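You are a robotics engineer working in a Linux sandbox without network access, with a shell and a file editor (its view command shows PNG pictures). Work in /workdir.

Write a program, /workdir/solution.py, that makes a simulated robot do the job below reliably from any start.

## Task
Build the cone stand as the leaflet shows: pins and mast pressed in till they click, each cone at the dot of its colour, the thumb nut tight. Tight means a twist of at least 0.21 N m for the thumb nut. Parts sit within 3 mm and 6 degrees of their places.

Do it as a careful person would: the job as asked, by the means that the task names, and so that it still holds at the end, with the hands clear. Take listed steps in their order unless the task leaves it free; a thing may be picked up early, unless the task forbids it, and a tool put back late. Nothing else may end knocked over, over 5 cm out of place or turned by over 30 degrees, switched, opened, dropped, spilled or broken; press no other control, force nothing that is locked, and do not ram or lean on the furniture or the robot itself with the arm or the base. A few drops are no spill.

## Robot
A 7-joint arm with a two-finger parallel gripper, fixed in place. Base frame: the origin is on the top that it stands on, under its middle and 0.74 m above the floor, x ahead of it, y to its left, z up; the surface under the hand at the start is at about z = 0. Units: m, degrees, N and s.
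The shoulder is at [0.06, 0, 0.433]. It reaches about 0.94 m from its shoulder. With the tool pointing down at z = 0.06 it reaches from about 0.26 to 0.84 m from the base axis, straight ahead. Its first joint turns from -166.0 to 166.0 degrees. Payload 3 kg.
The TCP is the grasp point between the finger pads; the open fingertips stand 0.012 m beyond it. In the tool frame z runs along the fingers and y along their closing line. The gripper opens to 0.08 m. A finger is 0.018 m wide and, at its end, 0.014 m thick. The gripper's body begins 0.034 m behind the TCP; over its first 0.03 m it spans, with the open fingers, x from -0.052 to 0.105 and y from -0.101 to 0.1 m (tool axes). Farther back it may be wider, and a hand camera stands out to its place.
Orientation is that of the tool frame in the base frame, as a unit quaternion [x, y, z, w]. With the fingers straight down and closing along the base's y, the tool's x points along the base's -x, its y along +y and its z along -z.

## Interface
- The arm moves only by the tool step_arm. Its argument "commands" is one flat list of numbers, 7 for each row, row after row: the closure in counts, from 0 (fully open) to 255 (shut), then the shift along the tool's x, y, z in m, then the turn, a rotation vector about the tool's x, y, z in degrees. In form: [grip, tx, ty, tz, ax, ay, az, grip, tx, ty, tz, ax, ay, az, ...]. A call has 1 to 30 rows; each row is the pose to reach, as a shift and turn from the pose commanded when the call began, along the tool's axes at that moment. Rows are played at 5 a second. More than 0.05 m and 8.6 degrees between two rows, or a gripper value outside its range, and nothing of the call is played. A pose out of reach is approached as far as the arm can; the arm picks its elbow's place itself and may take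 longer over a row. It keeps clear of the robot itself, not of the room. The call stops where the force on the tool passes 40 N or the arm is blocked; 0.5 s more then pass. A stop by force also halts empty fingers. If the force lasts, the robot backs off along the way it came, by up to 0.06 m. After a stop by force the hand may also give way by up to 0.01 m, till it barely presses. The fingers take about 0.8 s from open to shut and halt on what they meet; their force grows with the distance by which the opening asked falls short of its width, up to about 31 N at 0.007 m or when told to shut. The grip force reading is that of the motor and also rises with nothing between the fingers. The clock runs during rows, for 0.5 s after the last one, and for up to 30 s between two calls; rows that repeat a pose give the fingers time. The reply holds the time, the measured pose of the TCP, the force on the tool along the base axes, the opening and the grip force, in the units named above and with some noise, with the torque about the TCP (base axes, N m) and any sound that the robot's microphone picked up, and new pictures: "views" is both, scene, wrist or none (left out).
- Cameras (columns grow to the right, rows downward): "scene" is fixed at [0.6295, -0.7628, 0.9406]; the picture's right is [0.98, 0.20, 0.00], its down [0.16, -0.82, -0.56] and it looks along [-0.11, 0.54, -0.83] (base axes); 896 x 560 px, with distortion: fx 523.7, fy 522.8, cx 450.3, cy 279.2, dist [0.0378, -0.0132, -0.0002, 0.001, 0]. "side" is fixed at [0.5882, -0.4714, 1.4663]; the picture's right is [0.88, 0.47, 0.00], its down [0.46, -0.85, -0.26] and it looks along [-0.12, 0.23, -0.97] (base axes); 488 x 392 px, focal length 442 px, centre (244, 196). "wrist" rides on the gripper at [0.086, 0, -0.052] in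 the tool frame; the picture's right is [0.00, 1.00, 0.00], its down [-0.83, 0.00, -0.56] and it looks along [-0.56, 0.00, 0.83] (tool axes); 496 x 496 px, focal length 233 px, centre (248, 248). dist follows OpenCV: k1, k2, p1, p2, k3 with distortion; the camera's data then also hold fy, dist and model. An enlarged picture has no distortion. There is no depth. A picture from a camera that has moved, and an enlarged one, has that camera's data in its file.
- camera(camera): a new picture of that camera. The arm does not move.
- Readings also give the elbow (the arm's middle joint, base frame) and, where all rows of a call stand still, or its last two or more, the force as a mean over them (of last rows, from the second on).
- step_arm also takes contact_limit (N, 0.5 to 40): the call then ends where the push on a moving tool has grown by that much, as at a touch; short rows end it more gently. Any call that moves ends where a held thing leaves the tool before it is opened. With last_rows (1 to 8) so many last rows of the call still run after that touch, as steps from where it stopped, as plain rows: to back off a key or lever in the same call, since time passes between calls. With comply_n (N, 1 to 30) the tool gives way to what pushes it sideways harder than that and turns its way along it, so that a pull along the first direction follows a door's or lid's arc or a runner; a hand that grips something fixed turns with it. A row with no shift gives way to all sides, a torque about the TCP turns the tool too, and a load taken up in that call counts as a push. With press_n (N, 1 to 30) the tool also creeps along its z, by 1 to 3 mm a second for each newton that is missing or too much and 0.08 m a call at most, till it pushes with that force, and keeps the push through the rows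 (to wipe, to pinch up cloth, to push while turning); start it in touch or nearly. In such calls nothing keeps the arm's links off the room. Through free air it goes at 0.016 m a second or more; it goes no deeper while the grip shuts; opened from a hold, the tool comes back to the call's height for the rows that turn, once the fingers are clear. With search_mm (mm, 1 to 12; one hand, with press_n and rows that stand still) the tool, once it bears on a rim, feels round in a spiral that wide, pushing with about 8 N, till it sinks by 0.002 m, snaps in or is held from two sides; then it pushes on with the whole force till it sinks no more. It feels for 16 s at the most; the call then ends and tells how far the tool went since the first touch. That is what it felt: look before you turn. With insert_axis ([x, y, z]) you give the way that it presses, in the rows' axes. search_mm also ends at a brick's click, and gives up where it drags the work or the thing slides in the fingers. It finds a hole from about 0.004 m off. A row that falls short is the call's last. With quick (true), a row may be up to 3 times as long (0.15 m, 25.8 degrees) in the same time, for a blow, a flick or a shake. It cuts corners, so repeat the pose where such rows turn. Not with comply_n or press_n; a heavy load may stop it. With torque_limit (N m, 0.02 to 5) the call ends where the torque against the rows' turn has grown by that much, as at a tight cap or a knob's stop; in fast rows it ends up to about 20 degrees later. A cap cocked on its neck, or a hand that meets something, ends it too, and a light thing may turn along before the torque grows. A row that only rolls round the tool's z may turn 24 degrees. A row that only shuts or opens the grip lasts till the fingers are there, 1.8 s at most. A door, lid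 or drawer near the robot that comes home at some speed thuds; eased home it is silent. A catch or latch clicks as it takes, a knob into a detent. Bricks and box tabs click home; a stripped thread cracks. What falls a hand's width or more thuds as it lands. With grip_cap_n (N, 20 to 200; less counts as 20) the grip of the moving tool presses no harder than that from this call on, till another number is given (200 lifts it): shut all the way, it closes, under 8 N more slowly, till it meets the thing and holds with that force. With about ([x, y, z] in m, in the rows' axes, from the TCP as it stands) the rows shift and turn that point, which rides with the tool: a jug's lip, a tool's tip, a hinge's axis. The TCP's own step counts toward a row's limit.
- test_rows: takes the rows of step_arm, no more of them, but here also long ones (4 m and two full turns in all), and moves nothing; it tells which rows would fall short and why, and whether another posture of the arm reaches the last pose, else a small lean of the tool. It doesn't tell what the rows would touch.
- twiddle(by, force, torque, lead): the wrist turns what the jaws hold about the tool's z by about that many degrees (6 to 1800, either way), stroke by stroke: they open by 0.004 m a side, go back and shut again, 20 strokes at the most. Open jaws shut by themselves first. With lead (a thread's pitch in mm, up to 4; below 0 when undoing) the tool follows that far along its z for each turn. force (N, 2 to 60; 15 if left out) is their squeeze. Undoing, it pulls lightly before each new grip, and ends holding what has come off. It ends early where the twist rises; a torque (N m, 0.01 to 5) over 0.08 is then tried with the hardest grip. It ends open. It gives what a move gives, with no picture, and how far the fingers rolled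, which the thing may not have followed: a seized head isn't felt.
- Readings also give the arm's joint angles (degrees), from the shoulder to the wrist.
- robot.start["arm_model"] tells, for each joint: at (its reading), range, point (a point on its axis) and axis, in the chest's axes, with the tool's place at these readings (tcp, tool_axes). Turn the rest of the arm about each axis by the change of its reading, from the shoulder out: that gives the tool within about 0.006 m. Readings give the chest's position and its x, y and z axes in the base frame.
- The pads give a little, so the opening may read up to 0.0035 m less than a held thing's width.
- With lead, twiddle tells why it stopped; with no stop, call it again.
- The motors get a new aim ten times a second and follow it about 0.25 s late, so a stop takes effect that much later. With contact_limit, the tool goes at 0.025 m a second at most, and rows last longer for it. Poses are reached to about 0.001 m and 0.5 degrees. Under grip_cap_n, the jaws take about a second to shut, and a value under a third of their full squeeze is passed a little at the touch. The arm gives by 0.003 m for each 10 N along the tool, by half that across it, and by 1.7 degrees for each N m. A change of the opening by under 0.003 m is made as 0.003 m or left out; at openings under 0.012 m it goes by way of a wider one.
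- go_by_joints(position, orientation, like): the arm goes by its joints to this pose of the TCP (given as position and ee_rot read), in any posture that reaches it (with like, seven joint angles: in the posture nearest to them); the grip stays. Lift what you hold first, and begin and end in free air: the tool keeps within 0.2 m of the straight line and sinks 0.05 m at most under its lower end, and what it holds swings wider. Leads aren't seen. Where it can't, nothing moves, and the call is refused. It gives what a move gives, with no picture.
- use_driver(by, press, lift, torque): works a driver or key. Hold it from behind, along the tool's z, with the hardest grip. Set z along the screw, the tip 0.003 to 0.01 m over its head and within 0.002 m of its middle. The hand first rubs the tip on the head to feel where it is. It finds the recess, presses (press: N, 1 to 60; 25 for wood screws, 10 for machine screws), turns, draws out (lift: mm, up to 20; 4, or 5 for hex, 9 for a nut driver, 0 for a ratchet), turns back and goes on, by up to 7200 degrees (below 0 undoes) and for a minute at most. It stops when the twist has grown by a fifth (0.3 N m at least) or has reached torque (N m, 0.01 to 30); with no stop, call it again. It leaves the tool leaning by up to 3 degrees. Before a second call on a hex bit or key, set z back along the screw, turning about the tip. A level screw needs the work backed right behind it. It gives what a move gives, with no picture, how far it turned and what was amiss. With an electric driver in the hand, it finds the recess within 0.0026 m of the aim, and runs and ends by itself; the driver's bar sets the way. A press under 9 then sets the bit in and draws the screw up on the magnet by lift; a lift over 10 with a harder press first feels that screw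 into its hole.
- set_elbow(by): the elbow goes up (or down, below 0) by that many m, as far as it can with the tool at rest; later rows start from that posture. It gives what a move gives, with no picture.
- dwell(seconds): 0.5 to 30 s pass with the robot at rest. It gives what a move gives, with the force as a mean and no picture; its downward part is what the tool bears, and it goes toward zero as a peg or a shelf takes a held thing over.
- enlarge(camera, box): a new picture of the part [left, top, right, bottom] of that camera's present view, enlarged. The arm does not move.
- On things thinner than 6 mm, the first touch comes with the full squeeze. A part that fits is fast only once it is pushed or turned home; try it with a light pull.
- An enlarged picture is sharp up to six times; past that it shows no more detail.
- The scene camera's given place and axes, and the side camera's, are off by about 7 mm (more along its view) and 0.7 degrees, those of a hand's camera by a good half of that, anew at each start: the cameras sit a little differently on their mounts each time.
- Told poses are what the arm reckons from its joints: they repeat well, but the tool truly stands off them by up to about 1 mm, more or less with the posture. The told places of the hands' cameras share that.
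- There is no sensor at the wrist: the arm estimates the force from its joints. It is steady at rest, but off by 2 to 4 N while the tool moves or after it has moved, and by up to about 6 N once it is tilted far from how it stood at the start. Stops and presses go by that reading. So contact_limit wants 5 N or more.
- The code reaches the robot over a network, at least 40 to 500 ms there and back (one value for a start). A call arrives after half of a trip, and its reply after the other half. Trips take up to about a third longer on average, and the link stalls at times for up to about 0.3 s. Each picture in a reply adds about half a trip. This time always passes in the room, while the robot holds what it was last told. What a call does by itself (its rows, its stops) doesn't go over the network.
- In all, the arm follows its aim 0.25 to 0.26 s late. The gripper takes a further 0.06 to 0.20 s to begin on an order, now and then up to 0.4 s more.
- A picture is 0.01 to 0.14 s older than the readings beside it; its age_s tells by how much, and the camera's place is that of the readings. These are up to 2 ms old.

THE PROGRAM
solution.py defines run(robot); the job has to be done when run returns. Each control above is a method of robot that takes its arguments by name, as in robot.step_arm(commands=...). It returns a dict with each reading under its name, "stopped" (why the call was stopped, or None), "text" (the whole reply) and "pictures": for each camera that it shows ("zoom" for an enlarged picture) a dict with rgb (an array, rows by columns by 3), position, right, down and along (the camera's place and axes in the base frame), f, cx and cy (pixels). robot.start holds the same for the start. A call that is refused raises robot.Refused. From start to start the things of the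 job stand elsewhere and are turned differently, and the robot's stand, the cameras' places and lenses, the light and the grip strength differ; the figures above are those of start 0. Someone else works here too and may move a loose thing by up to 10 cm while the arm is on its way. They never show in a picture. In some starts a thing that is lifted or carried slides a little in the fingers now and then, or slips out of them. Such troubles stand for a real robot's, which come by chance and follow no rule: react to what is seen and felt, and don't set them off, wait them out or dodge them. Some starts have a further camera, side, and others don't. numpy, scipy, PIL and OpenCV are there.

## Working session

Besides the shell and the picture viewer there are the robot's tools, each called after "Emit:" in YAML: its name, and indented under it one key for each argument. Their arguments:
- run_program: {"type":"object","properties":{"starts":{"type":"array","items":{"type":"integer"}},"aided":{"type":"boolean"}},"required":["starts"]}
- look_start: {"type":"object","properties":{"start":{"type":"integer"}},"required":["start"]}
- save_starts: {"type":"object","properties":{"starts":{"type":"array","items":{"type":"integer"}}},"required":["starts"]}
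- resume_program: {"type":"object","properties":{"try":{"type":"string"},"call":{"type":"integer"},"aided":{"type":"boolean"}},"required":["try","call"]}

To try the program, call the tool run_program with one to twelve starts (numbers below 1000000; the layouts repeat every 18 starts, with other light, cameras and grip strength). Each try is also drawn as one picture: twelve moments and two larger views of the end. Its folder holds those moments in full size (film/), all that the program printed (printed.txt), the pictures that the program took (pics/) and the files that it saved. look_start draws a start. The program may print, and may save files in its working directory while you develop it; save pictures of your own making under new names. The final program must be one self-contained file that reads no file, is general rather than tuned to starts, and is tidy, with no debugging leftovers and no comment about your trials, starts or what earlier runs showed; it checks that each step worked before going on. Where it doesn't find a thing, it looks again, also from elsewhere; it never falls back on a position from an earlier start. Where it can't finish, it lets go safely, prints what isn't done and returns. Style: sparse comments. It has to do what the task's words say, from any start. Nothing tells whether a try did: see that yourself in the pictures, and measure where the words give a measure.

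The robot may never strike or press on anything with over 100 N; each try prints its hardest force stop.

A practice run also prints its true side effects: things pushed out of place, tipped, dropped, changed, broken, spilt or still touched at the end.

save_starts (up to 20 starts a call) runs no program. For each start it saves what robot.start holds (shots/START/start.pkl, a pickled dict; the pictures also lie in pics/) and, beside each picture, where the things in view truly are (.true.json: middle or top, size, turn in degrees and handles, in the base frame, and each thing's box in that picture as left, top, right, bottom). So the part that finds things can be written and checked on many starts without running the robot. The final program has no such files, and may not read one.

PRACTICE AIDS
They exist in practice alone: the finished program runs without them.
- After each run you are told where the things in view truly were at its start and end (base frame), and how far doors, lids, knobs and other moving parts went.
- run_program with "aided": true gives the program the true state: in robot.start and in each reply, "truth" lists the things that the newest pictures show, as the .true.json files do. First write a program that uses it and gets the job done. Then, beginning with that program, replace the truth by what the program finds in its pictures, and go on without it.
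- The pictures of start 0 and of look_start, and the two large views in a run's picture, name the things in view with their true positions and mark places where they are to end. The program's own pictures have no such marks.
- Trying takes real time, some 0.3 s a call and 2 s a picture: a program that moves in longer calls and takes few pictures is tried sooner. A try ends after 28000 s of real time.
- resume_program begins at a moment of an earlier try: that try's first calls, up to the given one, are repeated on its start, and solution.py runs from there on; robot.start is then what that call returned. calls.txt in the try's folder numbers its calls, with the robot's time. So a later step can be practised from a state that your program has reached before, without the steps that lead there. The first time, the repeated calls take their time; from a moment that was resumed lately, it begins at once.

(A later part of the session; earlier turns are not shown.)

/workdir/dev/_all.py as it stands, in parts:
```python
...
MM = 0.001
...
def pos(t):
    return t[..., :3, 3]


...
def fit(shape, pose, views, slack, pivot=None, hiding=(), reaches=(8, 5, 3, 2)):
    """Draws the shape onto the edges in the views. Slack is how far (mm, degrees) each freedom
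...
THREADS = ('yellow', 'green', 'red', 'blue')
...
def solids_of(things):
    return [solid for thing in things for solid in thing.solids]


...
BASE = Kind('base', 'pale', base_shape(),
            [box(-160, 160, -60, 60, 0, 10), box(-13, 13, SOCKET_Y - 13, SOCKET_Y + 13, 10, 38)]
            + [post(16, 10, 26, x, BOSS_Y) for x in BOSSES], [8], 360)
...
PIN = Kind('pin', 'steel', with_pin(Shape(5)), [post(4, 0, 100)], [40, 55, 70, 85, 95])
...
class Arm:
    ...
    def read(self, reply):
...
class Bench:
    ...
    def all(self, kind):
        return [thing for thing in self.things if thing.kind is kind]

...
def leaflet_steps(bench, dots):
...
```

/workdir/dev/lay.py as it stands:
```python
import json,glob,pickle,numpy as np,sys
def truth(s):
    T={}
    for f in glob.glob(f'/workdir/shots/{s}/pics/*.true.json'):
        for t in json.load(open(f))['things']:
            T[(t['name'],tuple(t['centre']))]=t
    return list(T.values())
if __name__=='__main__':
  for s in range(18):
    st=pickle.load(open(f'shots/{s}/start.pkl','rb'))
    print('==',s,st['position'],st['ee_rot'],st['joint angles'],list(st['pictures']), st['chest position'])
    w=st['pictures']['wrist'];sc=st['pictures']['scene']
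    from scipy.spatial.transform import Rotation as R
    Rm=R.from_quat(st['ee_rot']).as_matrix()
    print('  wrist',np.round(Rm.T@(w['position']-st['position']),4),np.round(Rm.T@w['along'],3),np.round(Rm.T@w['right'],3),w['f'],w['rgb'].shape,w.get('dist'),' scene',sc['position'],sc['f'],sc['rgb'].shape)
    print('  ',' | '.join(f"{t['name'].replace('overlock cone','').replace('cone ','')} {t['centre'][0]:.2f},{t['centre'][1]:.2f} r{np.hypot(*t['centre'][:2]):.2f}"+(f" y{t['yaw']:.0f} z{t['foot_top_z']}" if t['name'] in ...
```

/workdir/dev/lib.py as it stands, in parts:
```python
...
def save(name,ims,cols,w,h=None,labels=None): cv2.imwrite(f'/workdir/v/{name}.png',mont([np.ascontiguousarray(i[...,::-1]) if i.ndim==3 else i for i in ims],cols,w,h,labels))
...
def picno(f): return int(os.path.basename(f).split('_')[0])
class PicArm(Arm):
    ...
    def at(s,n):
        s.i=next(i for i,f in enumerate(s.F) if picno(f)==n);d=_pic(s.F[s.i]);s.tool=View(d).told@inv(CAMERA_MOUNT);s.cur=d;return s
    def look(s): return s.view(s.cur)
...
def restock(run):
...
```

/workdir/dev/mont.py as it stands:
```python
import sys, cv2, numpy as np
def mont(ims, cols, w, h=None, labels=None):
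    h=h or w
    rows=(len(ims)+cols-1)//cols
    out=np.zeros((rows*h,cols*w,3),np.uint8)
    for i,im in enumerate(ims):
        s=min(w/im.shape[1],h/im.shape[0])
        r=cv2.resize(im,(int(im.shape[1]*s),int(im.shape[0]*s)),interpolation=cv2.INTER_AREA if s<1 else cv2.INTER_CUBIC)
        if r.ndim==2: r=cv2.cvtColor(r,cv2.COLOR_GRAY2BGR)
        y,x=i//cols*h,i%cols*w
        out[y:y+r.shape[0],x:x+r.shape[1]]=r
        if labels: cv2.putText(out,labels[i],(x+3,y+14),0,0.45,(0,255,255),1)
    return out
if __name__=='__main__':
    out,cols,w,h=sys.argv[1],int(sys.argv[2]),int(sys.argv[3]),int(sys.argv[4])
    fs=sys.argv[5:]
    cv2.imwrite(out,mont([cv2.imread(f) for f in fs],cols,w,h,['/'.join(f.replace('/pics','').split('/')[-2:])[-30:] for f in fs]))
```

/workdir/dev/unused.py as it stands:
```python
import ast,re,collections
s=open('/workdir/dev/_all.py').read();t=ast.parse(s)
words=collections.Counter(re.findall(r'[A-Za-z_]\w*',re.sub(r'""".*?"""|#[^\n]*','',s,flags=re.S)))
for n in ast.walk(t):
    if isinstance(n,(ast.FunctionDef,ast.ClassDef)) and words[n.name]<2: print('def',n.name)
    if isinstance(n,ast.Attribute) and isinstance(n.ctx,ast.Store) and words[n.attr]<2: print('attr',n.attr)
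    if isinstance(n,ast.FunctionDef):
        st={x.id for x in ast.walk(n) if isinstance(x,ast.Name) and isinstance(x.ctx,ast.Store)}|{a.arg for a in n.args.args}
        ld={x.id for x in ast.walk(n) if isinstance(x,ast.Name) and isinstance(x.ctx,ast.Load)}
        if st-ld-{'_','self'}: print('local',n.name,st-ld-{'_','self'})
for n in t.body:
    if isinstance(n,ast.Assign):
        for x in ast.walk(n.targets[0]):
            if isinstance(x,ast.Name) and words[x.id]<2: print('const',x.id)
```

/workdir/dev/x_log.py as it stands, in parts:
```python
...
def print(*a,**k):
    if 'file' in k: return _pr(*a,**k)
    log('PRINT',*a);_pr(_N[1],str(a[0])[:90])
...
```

```bash
cd /workdir && cat > /tmp/k1.py <<'E'
exec(open('/workdir/dev/lib.py').read())
R='031_start4001';b=restock(R);a=b.arm;S=leaflet_steps(b,THREADS)
calls=[l.split() for l in open(f'runs/{R}/calls.txt')];pc=[int(c[0]) for c in calls if c[3] in('camera','enlarge')]
F=[f for f in a.F if picno(f)];print(len(pc),len(F));m=dict(zip(pc,F))
ims=[];L=[]
for c,i in ((328,0),(361,1),(389,2),(404,2),(407,2),(416,2),(429,2),(432,2),(436,2),(442,2),(454,2),(491,3)):
    a.opening=.008 if c in(389,404,407,416,429) else .024
    v=a.at(picno(m[c])).look();g=S[i].goal
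    h=solids_of(b.all(BASE))
    p,s=fit(PIN.shape,g,[v],(.7,.7,3,.7,.7,2),hiding=h)
    print(c,'tcp z',round(pos(a.tool)[2]/MM,1),'pin off',((pos(p)-pos(g))/MM).round(2),round(s,2))
    ims.append(v.rgb);L.append(str(c))
save('a',ims,4,330,labels=L)
E
python /tmp/k1.py; grep -B6 -A4 snap runs/023_start1510/log.txt | cut -c1-130 | head -60
```

```text
359 359
328 tcp z 144.9 pin off [ 0.14 -0.11  0.33] 0.87
361 tcp z 144.4 pin off [0.18 0.06 0.39] 0.81
389 tcp z 131.6 pin off [ 0.37  0.67 -0.13] 0.35
404 tcp z 106.3 pin off [ 0.19 -0.03 -0.95] 0.54
407 tcp z 167.5 pin off [-0.17 -0.11 -0.16] 0.22
416 tcp z 123.5 pin off [ 0.15 -0.51  0.42] 0.48
429 tcp z 107.4 pin off [ 0.21 -0.03 -0.92] 0.55
432 tcp z 159.6 pin off [ 0.24  0.09 -0.87] 0.4
436 tcp z 290.8 pin off [ 0.33 -0.28  0.38] 0.24
442 tcp z 125.1 pin off [ 0.03 -0.27 -0.77] 0.54
454 tcp z 149.3 pin off [ 0.39 -0.18  1.2 ] 0.89
491 tcp z 148.4 pin off [-0.19 -0.03  1.08] 0.84
  86   fit 3 hand pin 0.82 n72 [ 0.1 -0.1  0.2  0.   0.  -0. ]
  91   fit 4 refit base 0.86 n198 [ 0.3 -0.   0.   0.   0.   0. ]
  92   fit 5 hand pin 0.73 n71 [ 0.   0.1 -0.6  0.1  0.  -0. ]
  95   fit 6 refit base 0.87 n169 [-0.1 -0.3  0.   0.   0.   0. ]
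  96   fit 7 hand pin 0.78 n74 [ 0.1  0.1  0.1 -0.   0.   0. ]
  98     step_arm {'contact_limit': 10} [410.1 262.7  90.5] F [-1.2  2.7 -5.7] op 8.0 stopped in row 9: TOUCH 
 102     step_arm {} [410.6 262.9  89. ] F [-3.5  1.   7.2] op 8.0  {'heard': 'snap'}
 104     step_arm {} [411.  262.8  88.2] F [-4.1 -0.7 12.6] op 8.0  
 105     step_arm {} [410.9 263.1  88.2] F [-3.3 -1.8 15. ] op 8.0  
 106     step_arm {} [411.  263.6  88. ] F [-4.6 -3.1 21. ] op 8.0  
 110   fit 8 home1 pin 0.78 n60 [-0.1  0.1 -0.1 -0.   0.5 -0. ]
--
 119     step_arm {'contact_limit': 12} [115.9 324.9  83. ] F [ 0.1  1.3 -0.4] op 23.9  
 122   fit 11 hand pin 0.95 n75 [-0.1  0.2  0.2 -0.  -0.1 -0. ]
 127   fit 12 refit base 0.81 n185 [-0.2  0.2  0.   0.   0.  -0. ]
 128   fit 13 hand pin 0.94 n72 [-0.1 -0.2 -0.2  0.1 -0.   0. ]
 131   fit 14 refit base 0.80 n161 [ 0.  -0.1  0.   0.   0.   0. ]
 132   fit 15 hand pin 0.94 n72 [0.1 0.  0.1 0.  0.  0. ]
 134     step_arm {'contact_limit': 10} [488.4 263.2  89.2] F [-3.1  2.   6.9] op 8.0  {'heard': 'snap'}
 135     step_arm {} [488.6 263.3  88.3] F [-2.9  2.6 11.3] op 8.0  
 136     step_arm {} [488.4 263.3  88.3] F [-1.4  2.4 13. ] op 8.0  
 137     step_arm {} [488.6 263.2  88.3] F [-3.5  2.9 15.8] op 8.0  
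 138     step_arm {} [489.  263.5  88.2] F [-5.4  1.8 19.7] op 8.0  
--
 155   fit 19 hand pin 0.81 n71 [-0.2 -0.  -0.4  0.1 -0.1  0. ]
 160   fit 20 refit base 0.83 n199 [ 0.   0.2  0.   0.   0.  -0. ]
 161   fit 21 hand pin 0.89 n72 [ 0.1  0.   0.1  0.1  0.  -0. ]
 164   fit 22 refit base 0.81 n194 [ 0.1 -0.2  0.   0.   0.  -0. ]
 165   fit 23 hand pin 0.92 n73 [ 0.1 -0.2  0.1  0.1  0.   0. ]
 167     step_arm {'contact_limit': 10} [565.9 263.6  91.4] F [ 0.3  1.9 -1.1] op 8.0 stopped in row 8: TOUCH 
 172     step_arm {} [566.5 263.5  88.7] F [-2.3  1.   6.6] op 8.0  {'heard': 'snap'}
 173     step_arm {} [566.9 263.6  88. ] F [-3.4  0.8  9. ] op 8.0  
 174     step_arm {} [567.1 263.6  88. ] F [-4.4  0.3 12.4] op 8.0  
 175     step_arm {} [567.2 263.8  88. ] F [-3.8 -0.5 14.1] op 8.0  
 176     step_arm {} [567.4 264.1  88.1] F [-5.1 -1.3 18.6] op 8.0  
--
 190     step_arm {'contact_limit': 12} [196.1 317.6  85.1] F [-1.3  2.8  0.8] op 23.9  
 193   fit 27 hand pin 0.91 n72 [-0.1  0.2 -0.2  0.  -0.   0. ]
 198   fit 28 refit base 0.86 n207 [-0.4  0.1  0.   0.   0.  -0. ]
 199   fit 29 hand pin 0.78 n70 [ 0.1 -0.2  0.1 -0.  -0.  -0.1]
 202   fit 30 refit base 0.84 n185 [0.1 0.1 0.  0.  0.  0. ]
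 203   fit 31 hand pin 0.89 n70 [ 0.   0.  -0.2  0.   0.   0.1]
 205     step_arm {'contact_limit': 10} [644.4 263.4  91. ] F [-2.8  0.6  9.2] op 8.0  {'heard': 'snap'}
 206     step_arm {} [644.5 263.3  90.2] F [-2.4  1.2  9.2] op 8.0  
 207     step_arm {} [644.7 263.7  90.2] F [-3.5 -1.5 11.9] op 8.0  
 208     step_arm {} [645.2 263.8  90.2] F [-4.2 -1.1 16.2] op 8.0  
 212   fit 32 home1 pin 0.89 n60 [ 0.1 -0.1  0.7  0.1  0.1 -0. ]
--
 446   fit 101 hand mast 0.82 n113 [0.1 0.2 0.3 0.  0.  0.1]
 449   fit 102 refit base 0.67 n197 [ 0.1 -0.1  0.   0.   0.  -0. ]
 450   fit 103 hand mast 0.87 n114 [ 0.  -0.3 -0.3 -0.   0.   0. ]
 452     step_arm {'contact_limit': 10} [527.4 314.9 204.1] F [0.1 0.5 5.5] op 9.7  
 453     step_arm {} [527.3 315.  204. ] F [-0.1  1.   9.5] op 9.7  
 454     step_arm {} [527.9 315.  204. ] F [ 0.1  0.9 11.6] op 9.7  
 455     step_arm {} [527.5 314.9 202.9] F [-0.4  1.7 13.8] op 9.7  {'heard': 'snap'}
 456     step_arm {} [527.5 315.1 202.9] F [-1.5 -1.4 18.2] op 9.7  
 460   fit 104 home1 mast 0.86 n150 [-0.1 -0.1  0.8 -0.  -0.1 -0.3]
 460 CARRY_OUT thread guide sim 631 real 704 cpu 124 rss 293
 463 TAKE thread guide [370.82  10.01   0.  ] lean 8 slant 8 cost 0.8
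```

View /workdir/v/ends.png

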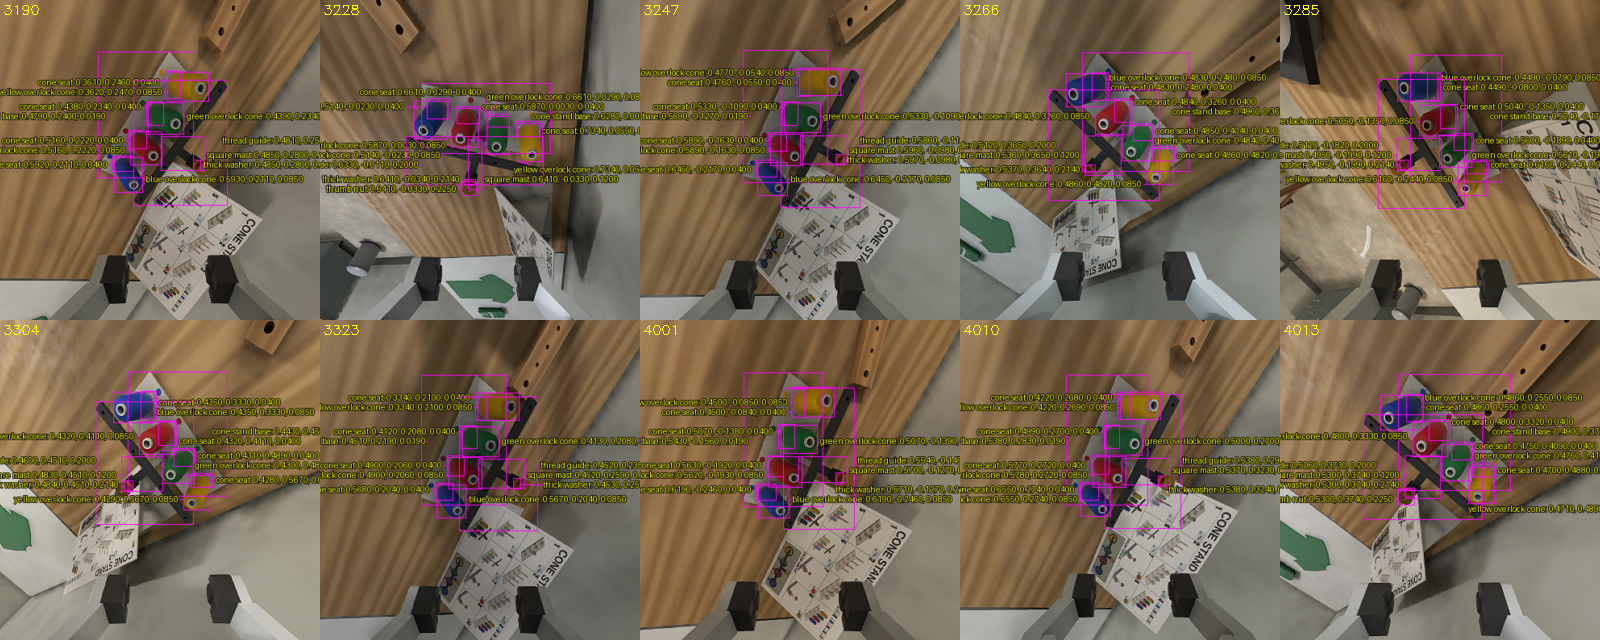

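View /workdir/v/nuts.png

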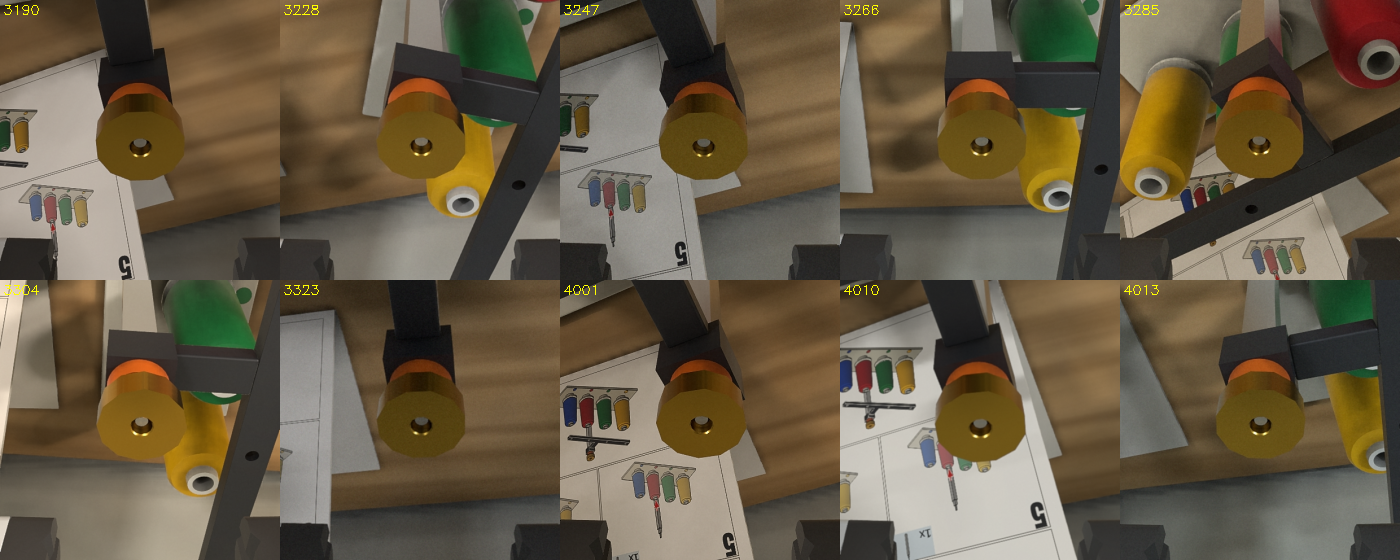

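View /workdir/v/a.png

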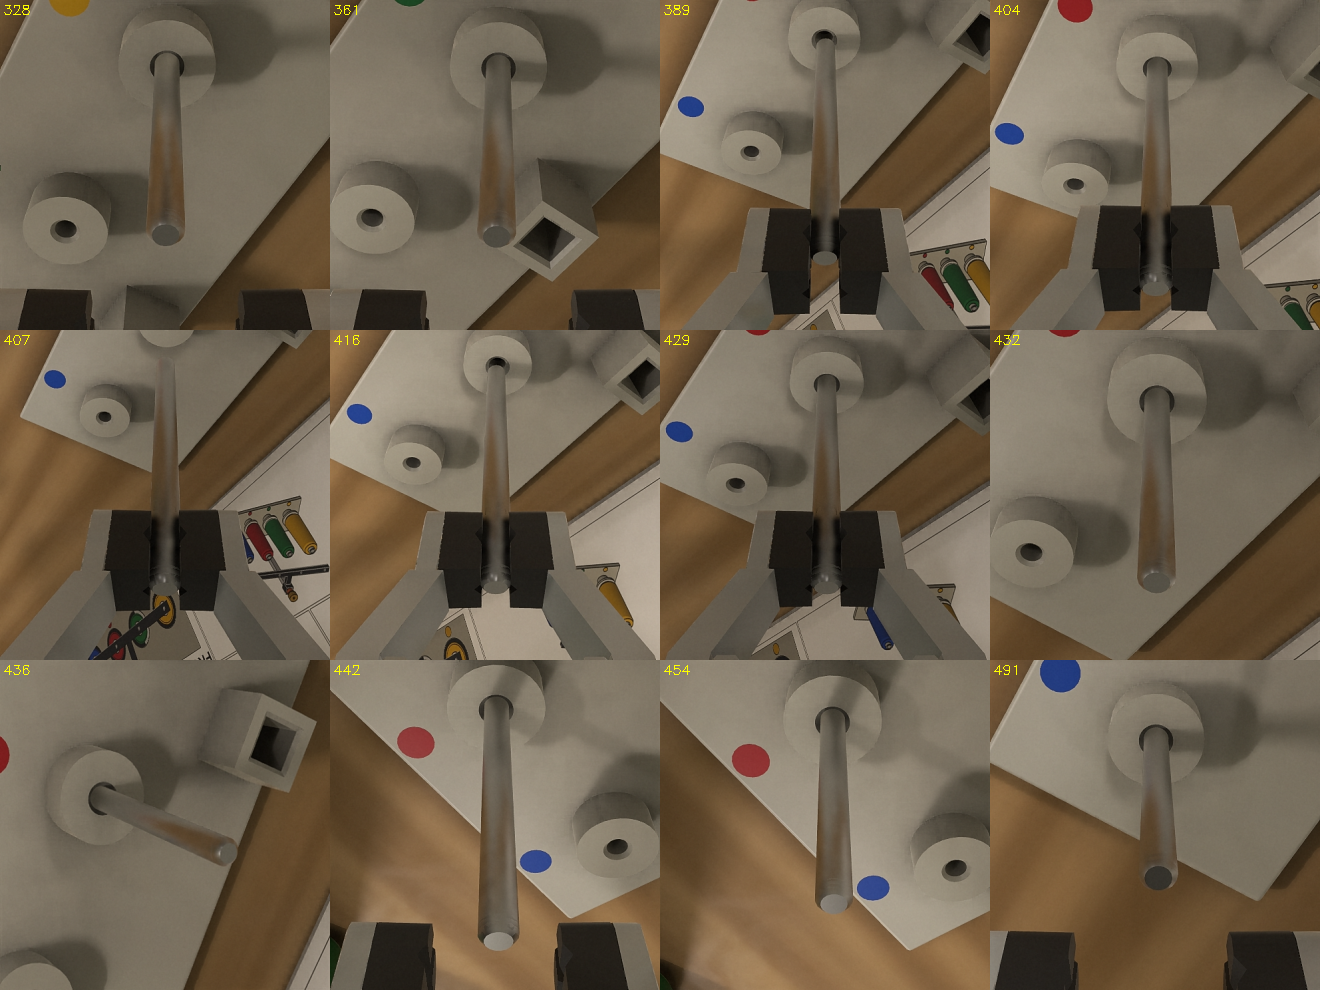

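```bash
cd /workdir && cmp solution.py runs/031_start4010/solution.py && echo same-as-tried; python -m py_compile solution.py && echo compiles; grep -nE '^(import|from) ' solution.py; grep -nE 'open\(|pickle|imread|imwrite|np\.(load|save)|truth|/workdir' solution.py; grep -niE '(#|""").*\b(trial|tries|earlier|run [0-9]|start [0-9]|layout|debug|todo)' solution.py; grep -n 'print(' solution.py; cat src/*.py > dev/_all.py; python dev/unused.py; head -12 solution.py
```

```text
same-as-tried
compiles
2:import copy
3:import itertools
4:from functools import partial
6:import cv2
7:import numpy as np
8:from scipy import ndimage
9:from scipy.optimize import least_squares
10:from scipy.spatial.transform import Rotation
2009:                print(f'{thing.kind.name}: {trouble}')
2317:        print(f'The stand is built; the thumb nut bore a twist of {builder.twist:.2f} N m.')
2320:        print(f'Not finished: {trouble}. Still to be fitted: {left or "all parts"}.')
2324:        print(f'The hand stays where it is: {trouble}.')
def run
"""Builds the cone stand: pins, seats, cones, mast, thread guide, washer, thumb nut."""
import copy
import itertools
from functools import partial

import cv2
import numpy as np
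from scipy import ndimage
from scipy.optimize import least_squares
from scipy.spatial.transform import Rotation

MM = 0.001
```

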